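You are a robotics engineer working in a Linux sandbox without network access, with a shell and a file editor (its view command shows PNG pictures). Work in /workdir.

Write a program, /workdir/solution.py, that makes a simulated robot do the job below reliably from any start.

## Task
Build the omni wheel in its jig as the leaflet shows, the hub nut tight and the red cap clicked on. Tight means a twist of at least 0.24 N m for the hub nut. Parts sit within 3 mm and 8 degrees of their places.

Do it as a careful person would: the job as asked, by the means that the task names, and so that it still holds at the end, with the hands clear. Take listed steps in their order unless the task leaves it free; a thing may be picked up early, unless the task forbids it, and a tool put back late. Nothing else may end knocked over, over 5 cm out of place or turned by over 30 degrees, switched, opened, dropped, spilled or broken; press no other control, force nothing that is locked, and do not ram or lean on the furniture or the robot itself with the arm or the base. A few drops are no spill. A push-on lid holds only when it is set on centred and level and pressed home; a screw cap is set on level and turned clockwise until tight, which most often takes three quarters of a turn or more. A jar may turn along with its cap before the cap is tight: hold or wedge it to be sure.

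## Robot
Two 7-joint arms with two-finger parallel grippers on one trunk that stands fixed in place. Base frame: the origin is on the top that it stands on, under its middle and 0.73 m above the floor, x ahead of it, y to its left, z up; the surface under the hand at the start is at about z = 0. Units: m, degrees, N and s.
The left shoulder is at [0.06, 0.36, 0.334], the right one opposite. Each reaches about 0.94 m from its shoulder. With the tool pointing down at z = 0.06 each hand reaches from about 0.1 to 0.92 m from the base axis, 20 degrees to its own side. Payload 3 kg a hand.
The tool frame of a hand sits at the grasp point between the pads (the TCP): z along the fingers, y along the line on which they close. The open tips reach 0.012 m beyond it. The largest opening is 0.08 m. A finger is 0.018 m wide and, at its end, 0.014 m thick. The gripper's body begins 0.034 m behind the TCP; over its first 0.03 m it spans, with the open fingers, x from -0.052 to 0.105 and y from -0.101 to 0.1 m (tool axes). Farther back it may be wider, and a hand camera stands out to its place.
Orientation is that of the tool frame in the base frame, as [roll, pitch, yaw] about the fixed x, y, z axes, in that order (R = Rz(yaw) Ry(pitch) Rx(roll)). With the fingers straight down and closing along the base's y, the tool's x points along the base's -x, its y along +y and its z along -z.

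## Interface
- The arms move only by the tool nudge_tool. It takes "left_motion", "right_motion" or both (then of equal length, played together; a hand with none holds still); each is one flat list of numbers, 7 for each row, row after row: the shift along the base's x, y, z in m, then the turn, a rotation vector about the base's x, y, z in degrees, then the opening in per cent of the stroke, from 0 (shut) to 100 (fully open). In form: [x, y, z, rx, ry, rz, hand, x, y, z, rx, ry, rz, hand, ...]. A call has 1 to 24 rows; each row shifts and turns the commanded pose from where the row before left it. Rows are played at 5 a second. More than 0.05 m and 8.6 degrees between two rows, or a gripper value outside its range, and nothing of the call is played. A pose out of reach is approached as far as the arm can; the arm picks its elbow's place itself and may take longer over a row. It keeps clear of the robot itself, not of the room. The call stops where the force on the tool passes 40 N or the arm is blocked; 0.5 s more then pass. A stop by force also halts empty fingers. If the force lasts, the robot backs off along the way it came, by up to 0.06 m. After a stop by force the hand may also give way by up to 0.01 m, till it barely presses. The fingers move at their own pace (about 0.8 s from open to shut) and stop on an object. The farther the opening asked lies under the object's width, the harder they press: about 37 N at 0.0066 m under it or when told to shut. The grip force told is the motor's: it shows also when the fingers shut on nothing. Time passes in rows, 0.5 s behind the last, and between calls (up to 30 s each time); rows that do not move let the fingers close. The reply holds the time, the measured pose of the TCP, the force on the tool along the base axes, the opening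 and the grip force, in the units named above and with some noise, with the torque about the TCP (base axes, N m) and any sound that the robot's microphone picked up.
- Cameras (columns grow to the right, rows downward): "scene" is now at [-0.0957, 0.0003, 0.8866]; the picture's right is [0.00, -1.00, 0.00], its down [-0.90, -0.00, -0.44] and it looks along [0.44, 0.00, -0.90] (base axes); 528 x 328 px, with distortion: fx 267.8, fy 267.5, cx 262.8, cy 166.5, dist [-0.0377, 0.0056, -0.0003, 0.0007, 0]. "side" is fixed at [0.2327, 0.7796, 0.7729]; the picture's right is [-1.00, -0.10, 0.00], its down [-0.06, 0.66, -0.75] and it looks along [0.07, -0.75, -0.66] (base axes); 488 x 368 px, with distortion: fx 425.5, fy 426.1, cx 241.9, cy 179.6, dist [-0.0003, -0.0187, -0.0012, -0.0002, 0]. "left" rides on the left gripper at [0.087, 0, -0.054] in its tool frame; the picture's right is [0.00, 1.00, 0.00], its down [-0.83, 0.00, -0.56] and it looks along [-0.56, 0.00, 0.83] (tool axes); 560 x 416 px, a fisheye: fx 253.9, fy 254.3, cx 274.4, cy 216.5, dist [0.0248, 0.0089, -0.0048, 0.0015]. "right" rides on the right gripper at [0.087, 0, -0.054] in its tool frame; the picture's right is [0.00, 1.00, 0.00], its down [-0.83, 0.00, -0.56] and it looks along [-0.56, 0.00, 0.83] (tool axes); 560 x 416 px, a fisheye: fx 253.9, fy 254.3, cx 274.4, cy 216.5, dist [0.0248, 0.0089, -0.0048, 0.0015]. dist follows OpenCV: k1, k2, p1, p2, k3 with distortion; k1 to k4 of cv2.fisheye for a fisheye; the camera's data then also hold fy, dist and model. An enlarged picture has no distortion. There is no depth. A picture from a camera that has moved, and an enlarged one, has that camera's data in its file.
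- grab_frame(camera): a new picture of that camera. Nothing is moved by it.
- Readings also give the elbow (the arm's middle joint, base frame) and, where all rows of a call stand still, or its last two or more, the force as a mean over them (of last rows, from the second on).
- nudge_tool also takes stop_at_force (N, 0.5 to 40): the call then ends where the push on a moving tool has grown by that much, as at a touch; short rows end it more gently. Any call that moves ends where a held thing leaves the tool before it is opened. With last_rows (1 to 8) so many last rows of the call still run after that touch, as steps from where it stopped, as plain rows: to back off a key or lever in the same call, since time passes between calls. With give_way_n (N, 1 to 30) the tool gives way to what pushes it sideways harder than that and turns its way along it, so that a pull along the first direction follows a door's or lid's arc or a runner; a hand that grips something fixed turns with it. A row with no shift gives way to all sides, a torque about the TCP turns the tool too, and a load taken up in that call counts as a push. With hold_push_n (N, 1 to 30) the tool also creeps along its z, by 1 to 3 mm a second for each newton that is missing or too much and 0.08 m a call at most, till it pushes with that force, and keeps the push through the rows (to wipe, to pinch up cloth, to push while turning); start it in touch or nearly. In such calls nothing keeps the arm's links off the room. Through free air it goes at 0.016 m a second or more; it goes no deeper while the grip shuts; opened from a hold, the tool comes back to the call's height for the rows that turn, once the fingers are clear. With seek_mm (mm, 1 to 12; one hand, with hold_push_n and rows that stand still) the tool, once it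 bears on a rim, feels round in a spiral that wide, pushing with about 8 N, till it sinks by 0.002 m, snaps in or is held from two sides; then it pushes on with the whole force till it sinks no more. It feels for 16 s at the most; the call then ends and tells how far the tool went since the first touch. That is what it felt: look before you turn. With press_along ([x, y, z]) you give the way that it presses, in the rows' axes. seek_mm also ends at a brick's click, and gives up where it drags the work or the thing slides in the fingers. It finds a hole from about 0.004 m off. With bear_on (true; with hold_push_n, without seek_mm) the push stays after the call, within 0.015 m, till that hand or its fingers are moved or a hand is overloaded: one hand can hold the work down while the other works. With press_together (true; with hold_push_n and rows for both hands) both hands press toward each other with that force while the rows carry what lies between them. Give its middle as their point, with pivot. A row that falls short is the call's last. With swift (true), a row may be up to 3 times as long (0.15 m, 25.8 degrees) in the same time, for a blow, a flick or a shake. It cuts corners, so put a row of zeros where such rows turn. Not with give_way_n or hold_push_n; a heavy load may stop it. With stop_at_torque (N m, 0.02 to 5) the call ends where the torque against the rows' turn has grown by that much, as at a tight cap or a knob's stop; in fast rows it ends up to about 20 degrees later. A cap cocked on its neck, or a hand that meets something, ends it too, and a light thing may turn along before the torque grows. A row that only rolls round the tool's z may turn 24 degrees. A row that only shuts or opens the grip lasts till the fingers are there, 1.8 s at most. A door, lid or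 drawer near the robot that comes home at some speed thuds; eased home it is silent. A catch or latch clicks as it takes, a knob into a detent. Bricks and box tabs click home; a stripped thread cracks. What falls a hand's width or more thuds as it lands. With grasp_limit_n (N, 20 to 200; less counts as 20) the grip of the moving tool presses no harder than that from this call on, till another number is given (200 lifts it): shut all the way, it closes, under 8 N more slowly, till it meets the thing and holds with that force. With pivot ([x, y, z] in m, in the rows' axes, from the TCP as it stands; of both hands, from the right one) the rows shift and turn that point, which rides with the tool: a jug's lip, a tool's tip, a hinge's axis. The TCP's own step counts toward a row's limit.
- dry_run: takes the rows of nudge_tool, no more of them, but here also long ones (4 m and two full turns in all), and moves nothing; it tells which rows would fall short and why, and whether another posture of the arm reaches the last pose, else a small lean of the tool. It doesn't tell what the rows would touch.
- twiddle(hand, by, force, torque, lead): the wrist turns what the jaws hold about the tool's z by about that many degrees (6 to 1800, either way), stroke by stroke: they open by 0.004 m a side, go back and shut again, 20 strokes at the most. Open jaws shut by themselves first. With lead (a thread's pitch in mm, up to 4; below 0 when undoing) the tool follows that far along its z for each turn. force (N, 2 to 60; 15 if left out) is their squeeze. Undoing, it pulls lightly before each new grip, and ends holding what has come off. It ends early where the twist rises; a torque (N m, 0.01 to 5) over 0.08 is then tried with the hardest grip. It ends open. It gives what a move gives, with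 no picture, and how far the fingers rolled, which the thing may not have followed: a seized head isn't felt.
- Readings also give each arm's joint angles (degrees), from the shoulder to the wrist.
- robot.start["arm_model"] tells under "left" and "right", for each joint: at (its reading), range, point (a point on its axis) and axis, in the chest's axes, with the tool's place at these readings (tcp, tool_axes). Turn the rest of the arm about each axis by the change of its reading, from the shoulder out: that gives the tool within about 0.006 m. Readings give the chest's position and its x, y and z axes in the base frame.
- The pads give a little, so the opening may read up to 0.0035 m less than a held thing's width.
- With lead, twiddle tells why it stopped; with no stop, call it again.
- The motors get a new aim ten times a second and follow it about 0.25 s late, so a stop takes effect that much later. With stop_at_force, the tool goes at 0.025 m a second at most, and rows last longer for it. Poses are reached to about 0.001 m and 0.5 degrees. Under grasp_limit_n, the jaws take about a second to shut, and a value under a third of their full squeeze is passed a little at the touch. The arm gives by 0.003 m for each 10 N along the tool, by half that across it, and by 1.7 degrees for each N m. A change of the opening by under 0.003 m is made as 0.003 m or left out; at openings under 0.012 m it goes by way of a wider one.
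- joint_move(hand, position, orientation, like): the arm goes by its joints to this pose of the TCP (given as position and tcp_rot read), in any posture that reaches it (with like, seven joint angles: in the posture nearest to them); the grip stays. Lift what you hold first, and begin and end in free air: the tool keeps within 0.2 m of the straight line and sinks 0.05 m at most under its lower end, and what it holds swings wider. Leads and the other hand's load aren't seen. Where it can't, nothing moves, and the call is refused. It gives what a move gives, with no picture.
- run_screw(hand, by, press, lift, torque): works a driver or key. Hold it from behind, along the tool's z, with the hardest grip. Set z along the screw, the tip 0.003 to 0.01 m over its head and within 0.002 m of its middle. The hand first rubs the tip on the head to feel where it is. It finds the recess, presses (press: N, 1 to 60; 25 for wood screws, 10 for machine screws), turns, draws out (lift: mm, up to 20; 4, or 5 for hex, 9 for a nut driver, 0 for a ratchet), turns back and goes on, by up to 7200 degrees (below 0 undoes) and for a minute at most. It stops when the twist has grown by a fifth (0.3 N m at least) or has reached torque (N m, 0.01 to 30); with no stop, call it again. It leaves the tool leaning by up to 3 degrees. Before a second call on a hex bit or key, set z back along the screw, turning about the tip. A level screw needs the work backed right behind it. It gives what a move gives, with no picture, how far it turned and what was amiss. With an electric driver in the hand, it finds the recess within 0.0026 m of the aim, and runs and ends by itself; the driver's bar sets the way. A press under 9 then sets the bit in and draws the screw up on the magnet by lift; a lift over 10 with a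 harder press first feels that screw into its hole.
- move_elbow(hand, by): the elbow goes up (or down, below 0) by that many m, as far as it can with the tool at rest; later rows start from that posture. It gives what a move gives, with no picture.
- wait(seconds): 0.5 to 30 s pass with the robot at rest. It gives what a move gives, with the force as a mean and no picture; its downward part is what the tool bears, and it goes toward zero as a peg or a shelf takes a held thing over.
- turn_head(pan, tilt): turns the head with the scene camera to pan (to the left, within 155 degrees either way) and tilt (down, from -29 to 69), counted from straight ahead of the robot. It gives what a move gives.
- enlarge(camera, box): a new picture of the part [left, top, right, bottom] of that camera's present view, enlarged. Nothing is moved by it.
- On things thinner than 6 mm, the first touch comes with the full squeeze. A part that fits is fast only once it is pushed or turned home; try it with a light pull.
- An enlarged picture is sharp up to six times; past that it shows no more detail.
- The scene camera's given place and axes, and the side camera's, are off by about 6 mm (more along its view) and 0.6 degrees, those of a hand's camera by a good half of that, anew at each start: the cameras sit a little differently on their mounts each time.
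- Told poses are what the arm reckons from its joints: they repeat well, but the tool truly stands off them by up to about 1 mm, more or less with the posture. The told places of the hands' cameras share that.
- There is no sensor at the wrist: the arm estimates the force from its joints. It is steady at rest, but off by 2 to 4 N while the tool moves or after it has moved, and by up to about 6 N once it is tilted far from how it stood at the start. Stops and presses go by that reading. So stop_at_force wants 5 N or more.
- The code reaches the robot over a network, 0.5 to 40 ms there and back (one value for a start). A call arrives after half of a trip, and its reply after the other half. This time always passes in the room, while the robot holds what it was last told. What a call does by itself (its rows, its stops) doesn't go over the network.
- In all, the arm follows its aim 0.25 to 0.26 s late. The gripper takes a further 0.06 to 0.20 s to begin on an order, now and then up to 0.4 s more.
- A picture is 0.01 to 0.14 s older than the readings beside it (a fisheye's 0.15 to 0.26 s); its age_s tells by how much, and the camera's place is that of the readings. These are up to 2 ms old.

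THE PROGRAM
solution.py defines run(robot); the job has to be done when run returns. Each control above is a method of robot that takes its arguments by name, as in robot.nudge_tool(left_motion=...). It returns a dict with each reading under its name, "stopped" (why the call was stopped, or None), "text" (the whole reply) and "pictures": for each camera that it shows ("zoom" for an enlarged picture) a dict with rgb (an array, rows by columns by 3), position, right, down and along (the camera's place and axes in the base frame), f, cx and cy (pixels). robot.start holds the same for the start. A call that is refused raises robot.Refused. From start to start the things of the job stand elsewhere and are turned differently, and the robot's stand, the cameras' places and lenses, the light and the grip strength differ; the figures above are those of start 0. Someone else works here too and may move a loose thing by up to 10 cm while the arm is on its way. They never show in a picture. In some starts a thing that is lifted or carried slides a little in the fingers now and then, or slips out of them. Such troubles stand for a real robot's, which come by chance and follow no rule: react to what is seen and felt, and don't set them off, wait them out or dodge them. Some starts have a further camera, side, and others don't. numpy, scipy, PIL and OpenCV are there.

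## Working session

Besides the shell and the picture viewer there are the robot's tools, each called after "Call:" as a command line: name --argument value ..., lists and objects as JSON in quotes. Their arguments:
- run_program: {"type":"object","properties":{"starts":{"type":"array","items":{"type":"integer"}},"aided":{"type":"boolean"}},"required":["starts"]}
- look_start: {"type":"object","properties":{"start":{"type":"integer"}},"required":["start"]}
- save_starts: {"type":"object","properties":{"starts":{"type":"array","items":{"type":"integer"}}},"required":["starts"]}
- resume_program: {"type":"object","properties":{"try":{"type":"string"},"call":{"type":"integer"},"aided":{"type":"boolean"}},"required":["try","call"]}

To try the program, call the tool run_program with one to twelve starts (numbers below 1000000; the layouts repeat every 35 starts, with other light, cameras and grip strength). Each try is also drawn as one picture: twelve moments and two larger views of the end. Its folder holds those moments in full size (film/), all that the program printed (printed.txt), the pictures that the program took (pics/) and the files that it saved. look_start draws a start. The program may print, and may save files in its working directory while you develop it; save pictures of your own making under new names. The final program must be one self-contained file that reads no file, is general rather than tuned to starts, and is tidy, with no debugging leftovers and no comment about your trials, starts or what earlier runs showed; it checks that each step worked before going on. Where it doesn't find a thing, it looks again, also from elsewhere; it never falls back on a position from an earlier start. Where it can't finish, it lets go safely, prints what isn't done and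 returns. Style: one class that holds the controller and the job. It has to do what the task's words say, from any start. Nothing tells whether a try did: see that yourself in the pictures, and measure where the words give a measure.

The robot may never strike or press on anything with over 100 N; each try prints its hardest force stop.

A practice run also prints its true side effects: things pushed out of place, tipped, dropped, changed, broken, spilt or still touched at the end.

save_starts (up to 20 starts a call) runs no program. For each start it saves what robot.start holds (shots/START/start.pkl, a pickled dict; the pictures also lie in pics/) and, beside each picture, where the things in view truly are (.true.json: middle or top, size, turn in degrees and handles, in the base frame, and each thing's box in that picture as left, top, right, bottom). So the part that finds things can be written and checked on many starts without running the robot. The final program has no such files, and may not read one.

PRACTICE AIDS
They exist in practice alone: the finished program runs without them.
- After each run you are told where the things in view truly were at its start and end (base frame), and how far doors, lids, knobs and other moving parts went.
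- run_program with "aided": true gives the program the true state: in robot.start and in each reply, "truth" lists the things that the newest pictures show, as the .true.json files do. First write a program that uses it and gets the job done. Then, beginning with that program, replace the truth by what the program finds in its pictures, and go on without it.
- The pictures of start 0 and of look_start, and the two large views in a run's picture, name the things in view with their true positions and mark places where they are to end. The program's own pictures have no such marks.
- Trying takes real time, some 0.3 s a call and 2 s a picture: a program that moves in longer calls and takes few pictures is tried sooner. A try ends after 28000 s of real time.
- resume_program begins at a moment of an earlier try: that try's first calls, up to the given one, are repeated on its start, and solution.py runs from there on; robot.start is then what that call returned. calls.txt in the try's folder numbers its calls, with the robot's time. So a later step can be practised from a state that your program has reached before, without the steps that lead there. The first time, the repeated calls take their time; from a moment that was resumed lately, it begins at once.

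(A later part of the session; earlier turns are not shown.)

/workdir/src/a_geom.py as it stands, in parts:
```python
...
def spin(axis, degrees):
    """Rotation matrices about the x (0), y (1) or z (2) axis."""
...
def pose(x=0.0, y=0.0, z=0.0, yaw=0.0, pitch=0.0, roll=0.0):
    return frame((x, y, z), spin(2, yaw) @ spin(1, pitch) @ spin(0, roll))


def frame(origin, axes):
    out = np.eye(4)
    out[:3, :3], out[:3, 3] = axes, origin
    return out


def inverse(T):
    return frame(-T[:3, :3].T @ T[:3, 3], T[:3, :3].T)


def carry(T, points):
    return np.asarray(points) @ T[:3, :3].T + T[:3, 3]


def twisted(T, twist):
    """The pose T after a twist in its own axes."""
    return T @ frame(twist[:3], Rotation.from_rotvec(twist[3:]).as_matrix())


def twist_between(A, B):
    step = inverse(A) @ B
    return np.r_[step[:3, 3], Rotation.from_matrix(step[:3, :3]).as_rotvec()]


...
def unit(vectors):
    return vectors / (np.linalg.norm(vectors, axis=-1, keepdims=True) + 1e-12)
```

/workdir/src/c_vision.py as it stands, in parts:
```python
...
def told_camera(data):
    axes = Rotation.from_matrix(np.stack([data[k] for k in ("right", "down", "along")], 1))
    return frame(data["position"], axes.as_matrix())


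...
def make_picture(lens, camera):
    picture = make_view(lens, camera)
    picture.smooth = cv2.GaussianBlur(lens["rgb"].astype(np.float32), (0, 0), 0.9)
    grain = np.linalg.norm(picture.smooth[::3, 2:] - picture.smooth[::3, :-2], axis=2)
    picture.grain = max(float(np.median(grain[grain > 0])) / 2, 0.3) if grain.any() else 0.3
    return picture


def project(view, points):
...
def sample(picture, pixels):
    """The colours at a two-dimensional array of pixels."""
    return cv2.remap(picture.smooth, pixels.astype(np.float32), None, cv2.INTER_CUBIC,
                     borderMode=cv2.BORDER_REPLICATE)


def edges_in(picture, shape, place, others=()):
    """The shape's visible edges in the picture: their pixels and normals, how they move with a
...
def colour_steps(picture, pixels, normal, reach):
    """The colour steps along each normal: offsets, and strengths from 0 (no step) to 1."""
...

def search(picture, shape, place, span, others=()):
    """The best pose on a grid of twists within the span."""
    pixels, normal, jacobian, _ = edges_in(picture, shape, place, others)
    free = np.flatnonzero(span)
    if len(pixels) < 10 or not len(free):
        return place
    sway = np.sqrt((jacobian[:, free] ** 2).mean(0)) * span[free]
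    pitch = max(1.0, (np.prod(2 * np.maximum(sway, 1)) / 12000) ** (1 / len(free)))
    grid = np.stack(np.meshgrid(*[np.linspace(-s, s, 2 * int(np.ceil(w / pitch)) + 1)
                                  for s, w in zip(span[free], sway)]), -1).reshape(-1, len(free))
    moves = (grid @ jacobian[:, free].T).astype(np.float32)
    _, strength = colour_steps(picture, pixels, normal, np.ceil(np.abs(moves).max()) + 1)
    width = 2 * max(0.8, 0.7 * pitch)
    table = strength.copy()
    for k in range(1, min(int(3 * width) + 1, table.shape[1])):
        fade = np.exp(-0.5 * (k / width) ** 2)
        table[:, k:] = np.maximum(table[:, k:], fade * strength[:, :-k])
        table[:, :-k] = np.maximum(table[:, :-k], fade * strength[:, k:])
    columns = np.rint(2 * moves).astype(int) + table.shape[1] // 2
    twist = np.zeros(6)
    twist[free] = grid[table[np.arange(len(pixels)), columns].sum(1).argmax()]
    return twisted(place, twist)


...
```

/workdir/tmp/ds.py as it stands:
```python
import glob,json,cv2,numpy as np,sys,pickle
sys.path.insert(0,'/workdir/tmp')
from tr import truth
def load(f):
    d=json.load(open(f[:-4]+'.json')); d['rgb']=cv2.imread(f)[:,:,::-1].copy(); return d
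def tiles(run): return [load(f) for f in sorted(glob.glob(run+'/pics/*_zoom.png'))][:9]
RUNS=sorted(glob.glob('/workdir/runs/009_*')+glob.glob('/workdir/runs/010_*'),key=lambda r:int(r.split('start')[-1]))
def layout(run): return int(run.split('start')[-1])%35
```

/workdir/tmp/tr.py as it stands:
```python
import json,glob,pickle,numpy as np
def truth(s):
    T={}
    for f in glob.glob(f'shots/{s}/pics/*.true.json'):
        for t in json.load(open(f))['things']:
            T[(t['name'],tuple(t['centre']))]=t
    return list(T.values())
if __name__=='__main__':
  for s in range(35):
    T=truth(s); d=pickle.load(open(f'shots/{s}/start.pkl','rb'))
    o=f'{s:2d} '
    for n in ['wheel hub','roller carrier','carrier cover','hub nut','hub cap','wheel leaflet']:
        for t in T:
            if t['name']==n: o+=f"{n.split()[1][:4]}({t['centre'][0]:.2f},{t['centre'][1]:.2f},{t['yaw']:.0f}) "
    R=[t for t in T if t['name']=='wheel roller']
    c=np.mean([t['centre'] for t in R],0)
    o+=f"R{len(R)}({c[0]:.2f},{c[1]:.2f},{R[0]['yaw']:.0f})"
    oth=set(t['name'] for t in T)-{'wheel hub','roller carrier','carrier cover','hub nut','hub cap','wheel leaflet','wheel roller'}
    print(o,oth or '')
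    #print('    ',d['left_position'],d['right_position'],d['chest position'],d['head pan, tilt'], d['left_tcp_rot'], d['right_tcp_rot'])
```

```bash
cd /workdir && cat > src/b_shapes.py <<'E'
# ------------------------------------------------------------------ shapes, in millimetres

def line(a, b, pitch=2.0):
    """Edge samples: rows of a point and the edge's direction there."""
    a, b = np.array(a, float), np.array(b, float)
    count = max(2, int(np.linalg.norm(b - a) / pitch))
    points = a + (np.arange(count)[:, None] + 1) / (count + 1) * (b - a)
    return np.hstack([points, np.tile(unit(b - a), (count, 1))])


def arc(radius, z, pitch=2.0, first=0, last=360, x=0, y=0):
    count = max(8, int(radius * (last - first) * DEG / pitch))
    angle = np.radians(first + (np.arange(count) + 0.5) / count * (last - first))
    c, s = np.cos(angle), np.sin(angle)
    return np.stack([x + radius * c, y + radius * s, z + 0 * c, -s, c, 0 * c], 1)


def moved(edges, T):
    return np.hstack([carry(T, edges[:, :3] * MM) / MM, edges[:, 3:] @ T[:3, :3].T])


def fourfold(*edges):
    return np.vstack([moved(np.vstack(edges), pose(yaw=90 * k)) for k in range(4)])


def square(half, z, pitch=2.0):
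    return fourfold(line((half, -half, z), (half, half, z), pitch))


def contour(heights, radii, eye):
    """The two sides of a round body about z, as the eye sees them."""
    radii = radii + 0 * heights
    slope = np.gradient(radii, heights)
    cosine = (radii + slope * (eye[2] - heights)) / max(np.hypot(eye[0], eye[1]), 1e-6)
    sides = []
    for sign in (1, -1):
        angle = np.arctan2(eye[1], eye[0]) + sign * np.arccos(np.clip(cosine, -1, 1))
        points = np.stack([radii * np.cos(angle), radii * np.sin(angle), heights], 1)
        sides.append(np.hstack([points, unit(np.gradient(points, axis=0))])[np.abs(cosine) < 1])
    return np.vstack(sides)


def outside(*excess):
    """The signed distance from a body, given by how far a point lies beyond each of its bounds."""
    return np.sqrt(sum(np.maximum(e, 0) ** 2 for e in excess)) + np.minimum(np.max(excess, 0), 0)


def block(P, x, y, low, high):
    return outside(np.abs(P[..., 0]) - x, np.abs(P[..., 1]) - y, np.maximum(low - P[..., 2], P[..., 2] - high))


def drum(P, radius, low, high):
    return outside(np.hypot(P[..., 0], P[..., 1]) - radius, np.maximum(low - P[..., 2], P[..., 2] - high))


def make_shape(edges, solid, rounds=(), period=90):
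    """A rigid body: its sharp edges, its signed distance, its round sides (heights, radii, pose)
    and the turn about z after which it looks the same (0 for a round one)."""
    edges = np.vstack(edges)
    points = edges[:, :3] * MM
    middle = (points.min(0) + points.max(0)) / 2
    return Record(edges=edges, points=points, rounds=rounds, period=period, middle=middle,
                  radius=np.linalg.norm(points - middle, axis=1).max(),
                  distance=lambda P: solid(P / MM) * MM)


def joined(members, period):
    """One shape made of shapes at poses."""
    inward = [(shape, inverse(place)) for shape, place in members]
    return make_shape([moved(shape.edges, place) for shape, place in members],
                      lambda P: np.min([shape.distance(carry(T, P * MM)) for shape, T in inward], 0) / MM,
                      [(heights, radii, place @ T) for shape, place in members for heights, radii, T in shape.rounds],
                      period)


def hidden_by(shape, points, eye):
    """Which of the points the body hides from the eye."""
    ray, gone = unit(eye - points), np.full(len(points), 0.8 * MM)
    hidden, going = np.zeros(len(points), bool), np.arange(len(points))
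    end = np.minimum(np.linalg.norm(eye - points, axis=1), ((shape.middle - points) * ray).sum(1) + shape.radius)
    while len(going):
        gap = shape.distance(points[going] + gone[going, None] * ray[going])
        hidden[going] = gap < -0.08 * MM
        gone[going] += np.maximum(gap, 0.03 * shape.radius)
        going = going[~hidden[going] & (gone[going] < end[going])]
    return hidden


def outline(shape, eye, most=None):
    """The points and directions of the body's edges that the eye sees."""
    edges = np.vstack([shape.edges] + [moved(contour(heights, radii, carry(inverse(T), eye) / MM), T)
                                       for heights, radii, T in shape.rounds])
    edges = edges[::len(edges) // most + 1] if most else edges
    edges = edges[~hidden_by(shape, edges[:, :3] * MM, eye)]
    return edges[:, :3] * MM, edges[:, 3:]


def jig_shape():
    screws = fourfold(arc(3.8, 17.2, x=59.7, y=59.7))
    return make_shape([square(70, 16, 4), square(70, 0, 8), square(18.7, 16), screws],
                      lambda P: np.maximum(block(P, 70, 70, 0, 16), -block(P, 18.7, 18.7, 8, 20)))


def hub_shape():
    """A square foot, a square post and a threaded stud."""
    edges = [square(18, 8), square(18, 0.2), square(7.9, 79.6, 1), arc(4.15, 92, 1),
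             fourfold(line((7.8, 7.8, 8), (7.8, 7.8, 79)))]
    return make_shape(
        edges, lambda P: np.min([block(P, 18, 18, 0, 8), block(P, 7.7, 7.7, 0, 79.6), drum(P, 4.15, 0, 92)], 0),
        [(np.arange(81, 91.0), 5.0, pose())])


def plate_shape(hole_turn, is_cover):
    """A disc with four bays and a square hole: a carrier has slots for the axles, a cover has a boss."""
    thick, top = (10.5, 20.5) if is_cover else (15.5, 15.5)
    edges = [moved(square(8.38, top, 1.5), pose(yaw=hole_turn))]
    for z, pitch in ((thick, 2.0), (0.1, 4.0)):
        edges.append(fourfold(line((29.05, -20, z), (29.05, 20, z), pitch), arc(53, z, pitch, 23, 67),
                              *[line((29, y, z), (49, y, z), pitch) for y in (-20, 20)]))
    if is_cover:
        edges += [arc(15.9, top), arc(15.9, thick)]
    else:
        for y in (-1, 1):
            edges.append(fourfold(line((39.2, 25.3 * y, top), (44.8, 25.3 * y, top), 1.5),
                                  *[line((x, 20 * y, top), (x, 25.3 * y, top), 1.5) for x in (39.2, 44.8)]))
    hole_axes = spin(2, hole_turn)

    def solid(P):
        far, near = np.abs(P[..., :2]).max(-1), np.abs(P[..., :2]).min(-1)
        body = np.maximum(drum(P, 53, 0, thick), -outside(29 - far, near - 20))
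        body = np.minimum(body, drum(P, 15.9, 0, top))
        return np.maximum(body, -block(P @ hole_axes, 8.4, 8.4, -50, 50))

    return make_shape(edges, solid)


def roller_shape():
    """A barrel on an axle along y; its origin is its middle."""
    lying = pose(roll=-90)
    along = np.linspace(-18, 18, 25)

    def girth(y):
        return 12 - 3.5 * (y / 19.3) ** 2

    def solid(P):
        r, y = np.hypot(P[..., 0], P[..., 2]), np.abs(P[..., 1])
        return np.minimum(outside(r + 0.1 - girth(np.minimum(y, 19.3)), y - 19.3), outside(r - 2.4, y - 24.3))

    ends = [moved(arc(r, sign * y, 1.5), lying) for r, y in ((8.5, 19.3), (2.5, 24.3)) for sign in (1, -1)]
    axle = [(sign * np.arange(20.5, 24), 2.5, lying) for sign in (1, -1)]
    return make_shape(ends, solid, [(along, girth(along), lying)] + axle, period=180)


def nut_shape():
    """A knurled nut with a knob for the cap."""
    return make_shape([arc(17.4, 13), arc(17.7, 0.2), arc(7, 21, 1.5), arc(8, 20, 1.5)],
                      lambda P: np.minimum(drum(P, 17.4, 0, 13), drum(P, 8, 0, 20)),
                      [(np.arange(1, 13.0, 2), 17.8, pose()), (np.arange(14, 20.0, 1.5), 8.0, pose())], period=0)


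def cap_shape():
    return make_shape([arc(12.95, 13.8, 1.5), arc(12.95, 0.1, 1.5)], lambda P: drum(P, 12.95, 0, 13.8),
                      [(np.arange(1, 13.0, 1.5), 13.0, pose())], period=0)


def rack_shape():
    """The rollers' holder: two pairs of rails along x on a board."""
    rails = [(sign * near, sign * (near + 5)) for near in (13, 58) for sign in (1, -1)]
    edges = [line((-99.5, y, 22.5), (99.5, y, 22.5), 5) for rail in rails for y in rail]
    edges += [line((x, a, 22.5), (x, b, 22.5), 1.0) for a, b in rails for x in (-99.5, 99.5)]
    edges += [line((x, -58, 3), (x, 58, 3), 2) for x in (-99.5, 99.5)]

    def solid(P):
        folded = np.stack([P[..., 0], np.abs(np.abs(P[..., 1]) - 38) - 22.5, P[..., 2]], -1)
        return np.minimum(block(folded, 99.4, 2.4, 0, 22.4), block(P, 99.4, 65, 0, 2.9))

    return make_shape(edges, solid, period=180)


def leaflet_shape():
    """A board that leans back on its stand and faces -y, with the lines of its print."""
    face = spin(0, 60)

    def on_face(*corners):
        corners = [face @ (x, y, 0) + (0, -96.5, 1) for x, y in corners]
        return [line(a, b, 6) for a, b in zip(corners, corners[1:])]

    edges = on_face((-209, 0), (209, 0), (209, 304), (-209, 304), (-209, 0))
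    for x in np.linspace(-200.5, 200.5, 5):
        edges += on_face((x, 10), (x, 274))
    for y in np.linspace(10, 274, 4):
        edges += on_face((-200, y), (200, y))
    edges += on_face((116, 13), (184, 13), (184, 83), (116, 83), (116, 13))
    edges += on_face((-168, 263), (-106, 242), (-131, 199), (-196, 218), (-168, 263))
    return make_shape(edges, lambda P: np.maximum(block(P, 210, 96.5, 0, 265), (P + (0, 96.5, 0)) @ face[:, 2]),
                      period=360)


def fingers_shape(gap):
    """The two fingers in the tool's frame, as something that blocks the view."""
    half = gap / 2 / MM

    def solid(P):
        y = np.abs(P[..., 1]) - half
        return outside(np.abs(P[..., 0]) - 10, np.maximum(-y, y - 17 + 0.25 * P[..., 2]), np.abs(P[..., 2] + 14) - 26)

    return make_shape([square(half + 25, z, 20) for z in (12, -40)], solid)
E
python3 - <<'E'
s=open('/workdir/src/c_vision.py').read()
i=s.index('def search(')
s=s[:i]+'''def search(picture, shape, place, span, others):
    """The best pose on a grid of twists within the span, from coarse to fine."""
    pixels, normal, jacobian, _ = edges_in(picture, shape, place, others)
    free = np.flatnonzero(span)
    if len(pixels) < 10 or not len(free):
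        return place
    sway = np.sqrt((jacobian[:, free] ** 2).mean(0)) * span[free]
    pitch = max(1.0, (np.prod(2 * np.maximum(sway, 1)) / 12000) ** (1 / len(free)))
    counts = np.ceil(sway / pitch).astype(int)
    grid = np.stack(np.meshgrid(*[np.linspace(-s, s, 2 * n + 1) for s, n in zip(span[free], counts)]), -1)
    grid = grid.reshape(-1, len(free))
    moves = (grid @ jacobian[:, free].T).astype(np.float32)
    _, strength = colour_steps(picture, pixels, normal, np.ceil(np.abs(moves).max()) + 1)
    width = 2 * max(0.8, 0.7 * pitch)
    table = strength.copy()
    for k in range(1, min(int(3 * width) + 1, table.shape[1])):
        fade = np.exp(-0.5 * (k / width) ** 2)
        table[:, k:] = np.maximum(table[:, k:], fade * strength[:, :-k])
        table[:, :-k] = np.maximum(table[:, :-k], fade * strength[:, k:])
    columns = np.rint(2 * moves).astype(int) + table.shape[1] // 2
    twist = np.zeros(6)
    twist[free] = grid[table[np.arange(len(pixels)), columns].sum(1).argmax()]
    place = twisted(place, twist)
    return search(picture, shape, place, span * 0.4, others) if pitch > 2 else place


def fit(picture, shape, prior, span, sigma=None, others=()):
    """Searches the span round the prior pose, then refines by robust least squares; sigma tells
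    how far the pose may leave the prior. The score is the share of the visible edges that the
    picture bears out."""
    place = search(picture, shape, prior, span, others)
    firmness = 1 / np.maximum(span if sigma is None else sigma, 1e-6) ** 2
    for widths in ((2.5, 2.0, 1.5), (1.3, 1.0, 0.8, 0.8)):
        pixels, normal, jacobian, cover = edges_in(picture, shape, place, others)
        if len(pixels) < 10:
            return Record(pose=prior, information=np.zeros((6, 6)), score=0.0, cover=0.0)
        offsets, strength = colour_steps(picture, pixels, normal, 3 * np.ceil(widths[0]))
        twist, rows = np.zeros(6), np.arange(len(pixels))
        for width in widths:
            weight = strength * np.exp(-0.5 * ((offsets - (jacobian @ twist)[:, None]) / width) ** 2)
            best = weight.argmax(1)
            weighted = jacobian.T * weight[rows, best] / 4
            information = weighted @ jacobian
            twist = np.linalg.solve(information + np.diag(firmness),
                                    weighted @ offsets[rows, best] + firmness * twist_between(place, prior))
        place = twisted(place, twist)
    return Record(pose=place, information=information, score=weight[rows, best].mean(), cover=cover)


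def colour_at(picture, shape, place):
    """The name of the colour that the picture shows within the shape."""
    inner = shape.middle + (shape.points - shape.middle) * (0.7, 0.7, 1)
    red, green, blue = np.log(np.median(sample(picture, project(picture, carry(place, inner))[None])[0], 0).clip(0) + 4)
    hues = {"grey": (0, 0.05), "blue": (-0.45, 0.5), "yellow": (0.15, -0.8), "red": (0.9, 0)}
    return min(hues, key=lambda name: np.hypot(hues[name][0] - red + green, hues[name][1] - blue + green))


def make_plan(pictures, low, high, pitch):
    """One picture of the table between two corners, as if taken straight down from the same place.
    Its maps tell for eight directions how clearly an edge runs that way."""
    eye = pictures[0].camera[:3, 3]
    x, y = np.meshgrid(np.arange(low[0], high[0], pitch), np.arange(high[1], low[1], -pitch))
    ground = np.stack([x, y, 0 * x], -1)
    total, weights = np.zeros(ground.shape, np.float32), np.zeros(x.shape, np.float32)
    for picture in pictures:
        pixels = project(picture, ground).astype(np.float32)
        weight = np.clip(np.minimum(pixels, picture.size - 1 - pixels).min(-1), 0, 20).astype(np.float32)
        total += weight[..., None] * cv2.remap(picture.lens["rgb"], pixels, None, cv2.INTER_LINEAR)
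        weights += weight
    lens = {"rgb": total / np.maximum(weights, 1e-6)[..., None], "f": eye[2] / pitch,
            "cx": (eye[0] - low[0]) / pitch, "cy": (high[1] - eye[1]) / pitch}
    plan = make_picture(lens, frame(eye, spin(0, 180)))
    plan.grain = float(np.median([picture.grain for picture in pictures]))
    plan.open = cv2.erode((weights > 0).astype(np.uint8), np.ones((9, 9), np.uint8))
    gx, gy = (cv2.Sobel(plan.smooth, cv2.CV_32F, *order, scale=0.125) for order in ((1, 0), (0, 1)))
    xx, yy, xy = (cv2.GaussianBlur((a * b).sum(2), (0, 0), 1.0) for a, b in ((gx, gx), (gy, gy), (gx, gy)))
    scale = plan.open / (xx + yy + (2 * plan.grain) ** 2)
    plan.maps = [(255 * np.clip(((yy - xx) * np.cos(a) + 2 * xy * np.sin(a)) * scale, 0, 1) ** 2).astype(np.uint8)
                 for a in np.arange(8) * np.pi / 4]
    return plan


def rule_out(plan, points):
    """Marks what the hull of these points hides as no place to look for things."""
    points = points[points[:, 2] < 0.85 * plan.camera[2, 3]]
    pixels = project(plan, points)
    pixels = pixels[pixels[:, 0] > -1e4]
    if len(pixels) > 2:
        cv2.fillConvexPoly(plan.open, cv2.convexHull(pixels.astype(np.int32)), 0)


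def hunt(plan, shape, rest, low, high, count):
    """The likeliest poses of a shape in a plan view, between two corners; rest is its pose
    before it is turned about z and shifted."""
    eye, pitch = plan.camera[:3, 3], plan.camera[2, 3] / plan.lens["f"]
    slack = np.clip(shape.radius / 20, 1.6 * pitch, 8 * MM)
    brush = cv2.getStructuringElement(cv2.MORPH_ELLIPSE, (2 * int(round(slack / pitch)) + 1,) * 2)
    maps = [cv2.dilate(m, brush).astype(np.int16) for m in plan.maps]
    maps = [maps[k] - maps[k - 4] // 2 for k in range(8)]
    sweep = np.linalg.norm((shape.points @ rest[:3, :3].T)[:, :2], axis=1).max()
    period = shape.period if abs(rest[2, 2]) > 0.99 else 360
    yaws = np.linspace(0, period, int(period * DEG * sweep / (2 * slack)) + 1, endpoint=False)
    xs, ys = (np.arange(a, b, 1.5 * slack) for a, b in zip(low, high))
    scores = np.zeros((len(yaws), len(ys), len(xs)), np.float32)
    blocks = [np.array_split(np.arange(len(v)), int(np.ptp(v) / (0.35 * eye[2])) + 1) for v in (ys, xs)]
    for (k, yaw), rows, columns in itertools.product(enumerate(yaws), *blocks):
        turned, middle = pose(yaw=yaw) @ rest, np.array([xs[columns].mean(), ys[rows].mean(), 0])
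        points, along = outline(shape, carry(inverse(turned), eye - middle), 160)
        points, along = carry(turned, points), along @ turned[:3, :3].T
        run = project(plan, middle + points + MM * along) - project(plan, middle + points)
        ways = np.rint(np.arctan2(-run[:, 1], run[:, 0]) * 8 / np.pi).astype(int) % 8
        zoom = plan.lens["f"] / np.maximum(eye[2] - points[:, 2:], 0.05)
        u = np.rint(plan.lens["cx"] + zoom * (xs[columns] + points[:, :1] - eye[0])).astype(int)
        v = np.rint(plan.lens["cy"] - zoom * (ys[rows] + points[:, 1:2] - eye[1])).astype(int)
        u, v = np.clip(u, 0, plan.size[0] - 1), np.clip(v, 0, plan.size[1] - 1)
        total = sum(maps[way][np.ix_(b, a)].astype(np.float32) for way, a, b in zip(ways, u, v))
        scores[k, rows[0]:rows[-1] + 1, columns[0]:columns[-1] + 1] = total / max(len(ways), 15) / 255
    spots = project(plan, np.stack(np.broadcast_arrays(xs, ys[:, None], rest[2, 3] + shape.middle[2]), -1))
    best = scores.max(0) * cv2.remap(plan.open, spots.astype(np.float32), None, cv2.INTER_NEAREST)
    span, found = np.array([2 * slack, 2 * slack, 0, 0, 0, 2 * slack / sweep * (period > 0)]), []
    while len(found) < count and best.max() > 0.1:
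        row, column = np.unravel_index(best.argmax(), best.shape)
        place = pose(xs[column], ys[row], 0, yaws[scores[:, row, column].argmax()])
        seen = fit(plan, joined([(shape, rest)], period), place, span)
        found.append(Record(pose=seen.pose @ rest, score=(seen.score * seen.cover + best[row, column]) / 2))
        best[np.hypot(xs - xs[column], ys[:, None] - ys[row]) < min(shape.radius, 0.03)] = 0
    return sorted(found, key=lambda seen: -seen.score)
'''
open('/workdir/src/c_vision.py','w').write(s)
E
cat > tmp/h4.py <<'E'
exec(open('tmp/ds.py').read())
for f in 'a_geom b_shapes c_vision d_arm'.split(): exec(open(f'src/{f}.py').read())
import time
full=joined([(rack_shape(),pose())]+[(roller_shape(),pose(x,y,.02)) for x in(-.078,-.026,.026,.078) for y in(-.038,.038)],180)
K={'leaf':(leaflet_shape(),0,'wheel leaflet'),'jig':(jig_shape(),0,None),'rack':(full,0,None),'hub':(hub_shape(),0,'wheel hub'),'bcar':(plate_shape(0,False),0,'roller carrier'),'ycov':(plate_shape(45,True),0,'carrier cover'),'nut':(nut_shape(),0,'hub nut'),'cap':(cap_shape(),0,'hub cap')}
for r in RUNS:
    P=[make_picture(d,told_camera(d)) for d in tiles(r)]
    V=make_plan(P,(-.1,-.75),(1.1,.8),.00125); T=truth(layout(r)); o=r[-7:]
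    for n,(s,z,tn) in K.items():
        if len(sys.argv)>1 and n not in sys.argv: continue
        t=time.time(); F=hunt(V,s,pose(z=z),(-.05,-.65),(.85,.7),5)
        X=np.array([t['centre'][:2] for t in T if t['name']==tn]).reshape(-1,2)
        if n=='rack': X=np.mean([t['centre'][:2] for t in T if t['name']=='wheel roller'],0)[None]
        o+=f' |{n} '+' '.join('%2.0f%s%s'%(100*f.score,'*' if len(X) and np.linalg.norm(X-f.pose[:2,3],axis=1).min()<.03 else '',colour_at(V,s,f.pose)[0]) for f in F[:4 if n[0] in 'by' else 2])
    print(o)
E
time python3 tmp/h4.py
```

```text
_start0 |leaf 69g 67g |jig 76g 48g |rack 69*g 51g |hub 68*g 50g |bcar 73*b 72*y 64g 63b |ycov 87*g 77*b 62y 60b |nut 70*g 61y |cap 88*r 68y
_start2 |leaf 81g 80g |jig 80g 60g |rack 71*g 57g |hub 69*g 57g |bcar 74*b 71*y 68b 67y |ycov 87*y 81*b 65y 57b |nut 66b 66y |cap 88*r 77g
start12 |leaf 85g 84g |jig 70g 52g |rack 68*g 48g |hub 80*g 62g |bcar 57*y 57g 56b 41g |ycov 82*g 75*b 56y 44y |nut 78*g 74g |cap 82*r 78g
start39 |leaf 85g 83g |jig 81g 51g |rack 62*g 51g |hub 64*g 55g |bcar 75*b 73*y 67b 65y |ycov 87*y 80*b 66y 63b |nut 77*g 65y |cap 83*r 77g
start43 |leaf 76g 71g |jig 72g 50g |rack 71*g 52g |hub 73*g 49g |bcar 79*b 70*y 69b 67y |ycov 85*y 81*b 68y 64b |nut 79*g 62b |cap 87*r 74g
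start44 |leaf 85g 81g |jig 69g 52g |rack 65*g 49g |hub 77*g 63g |bcar 73*b 61b 58y 44g |ycov 81*y 72*b 64b 45y |nut 77*g 65b |cap 84*r 75g
start46 |leaf 87g 87g |jig 77g 52g |rack 61*g 49g |hub 66*g 62g |bcar 71b 68*b 62y 42g |ycov 83*y 76*b 58b 44g |nut 77*g 59b |cap 89*r 74g
start49 |leaf 69g 67g |jig 74g 56g |rack 68*g 51g |hub 61*g 53g |bcar 72*b 68*y 62y 59b |ycov 84*y 74*b 62y 55b |nut 61y 59*g |cap 88*r 70g
start51 |leaf 81g 67g |jig 82g 54g |rack 72*g 57g |hub 69*g 53g |bcar 75*y 74*b 68y 65b |ycov 93*y 82*b 66y 62b |nut 78*g 62y |cap 90*r 74y
start57 |leaf 78g 78g |jig 75g 52g |rack 71*g 56g |hub 68*g 58g |bcar 79*b 72*y 64g 64b |ycov 88*g 84*b 70y 64b |nut 69b 63y |cap 71b 64y
start60 |leaf 71g 69g |jig 81g 58g |rack 67*g 57g |hub 68*g 55g |bcar 72*b 66y 65b 61*y |ycov 85*y 78*b 59b 54y |nut 77*g 65y |cap 91*r 78g
start66 |leaf 87g 84g |jig 77g 56g |rack 70*g 53g |hub 66*g 58g |bcar 74*b 69*y 61b 56y |ycov 77*b 77*y 66y 61b |nut 66y 65*g |cap 87*r 74g
real	2m10.715s
user	2m19.923s
sys	0m1.142s
```

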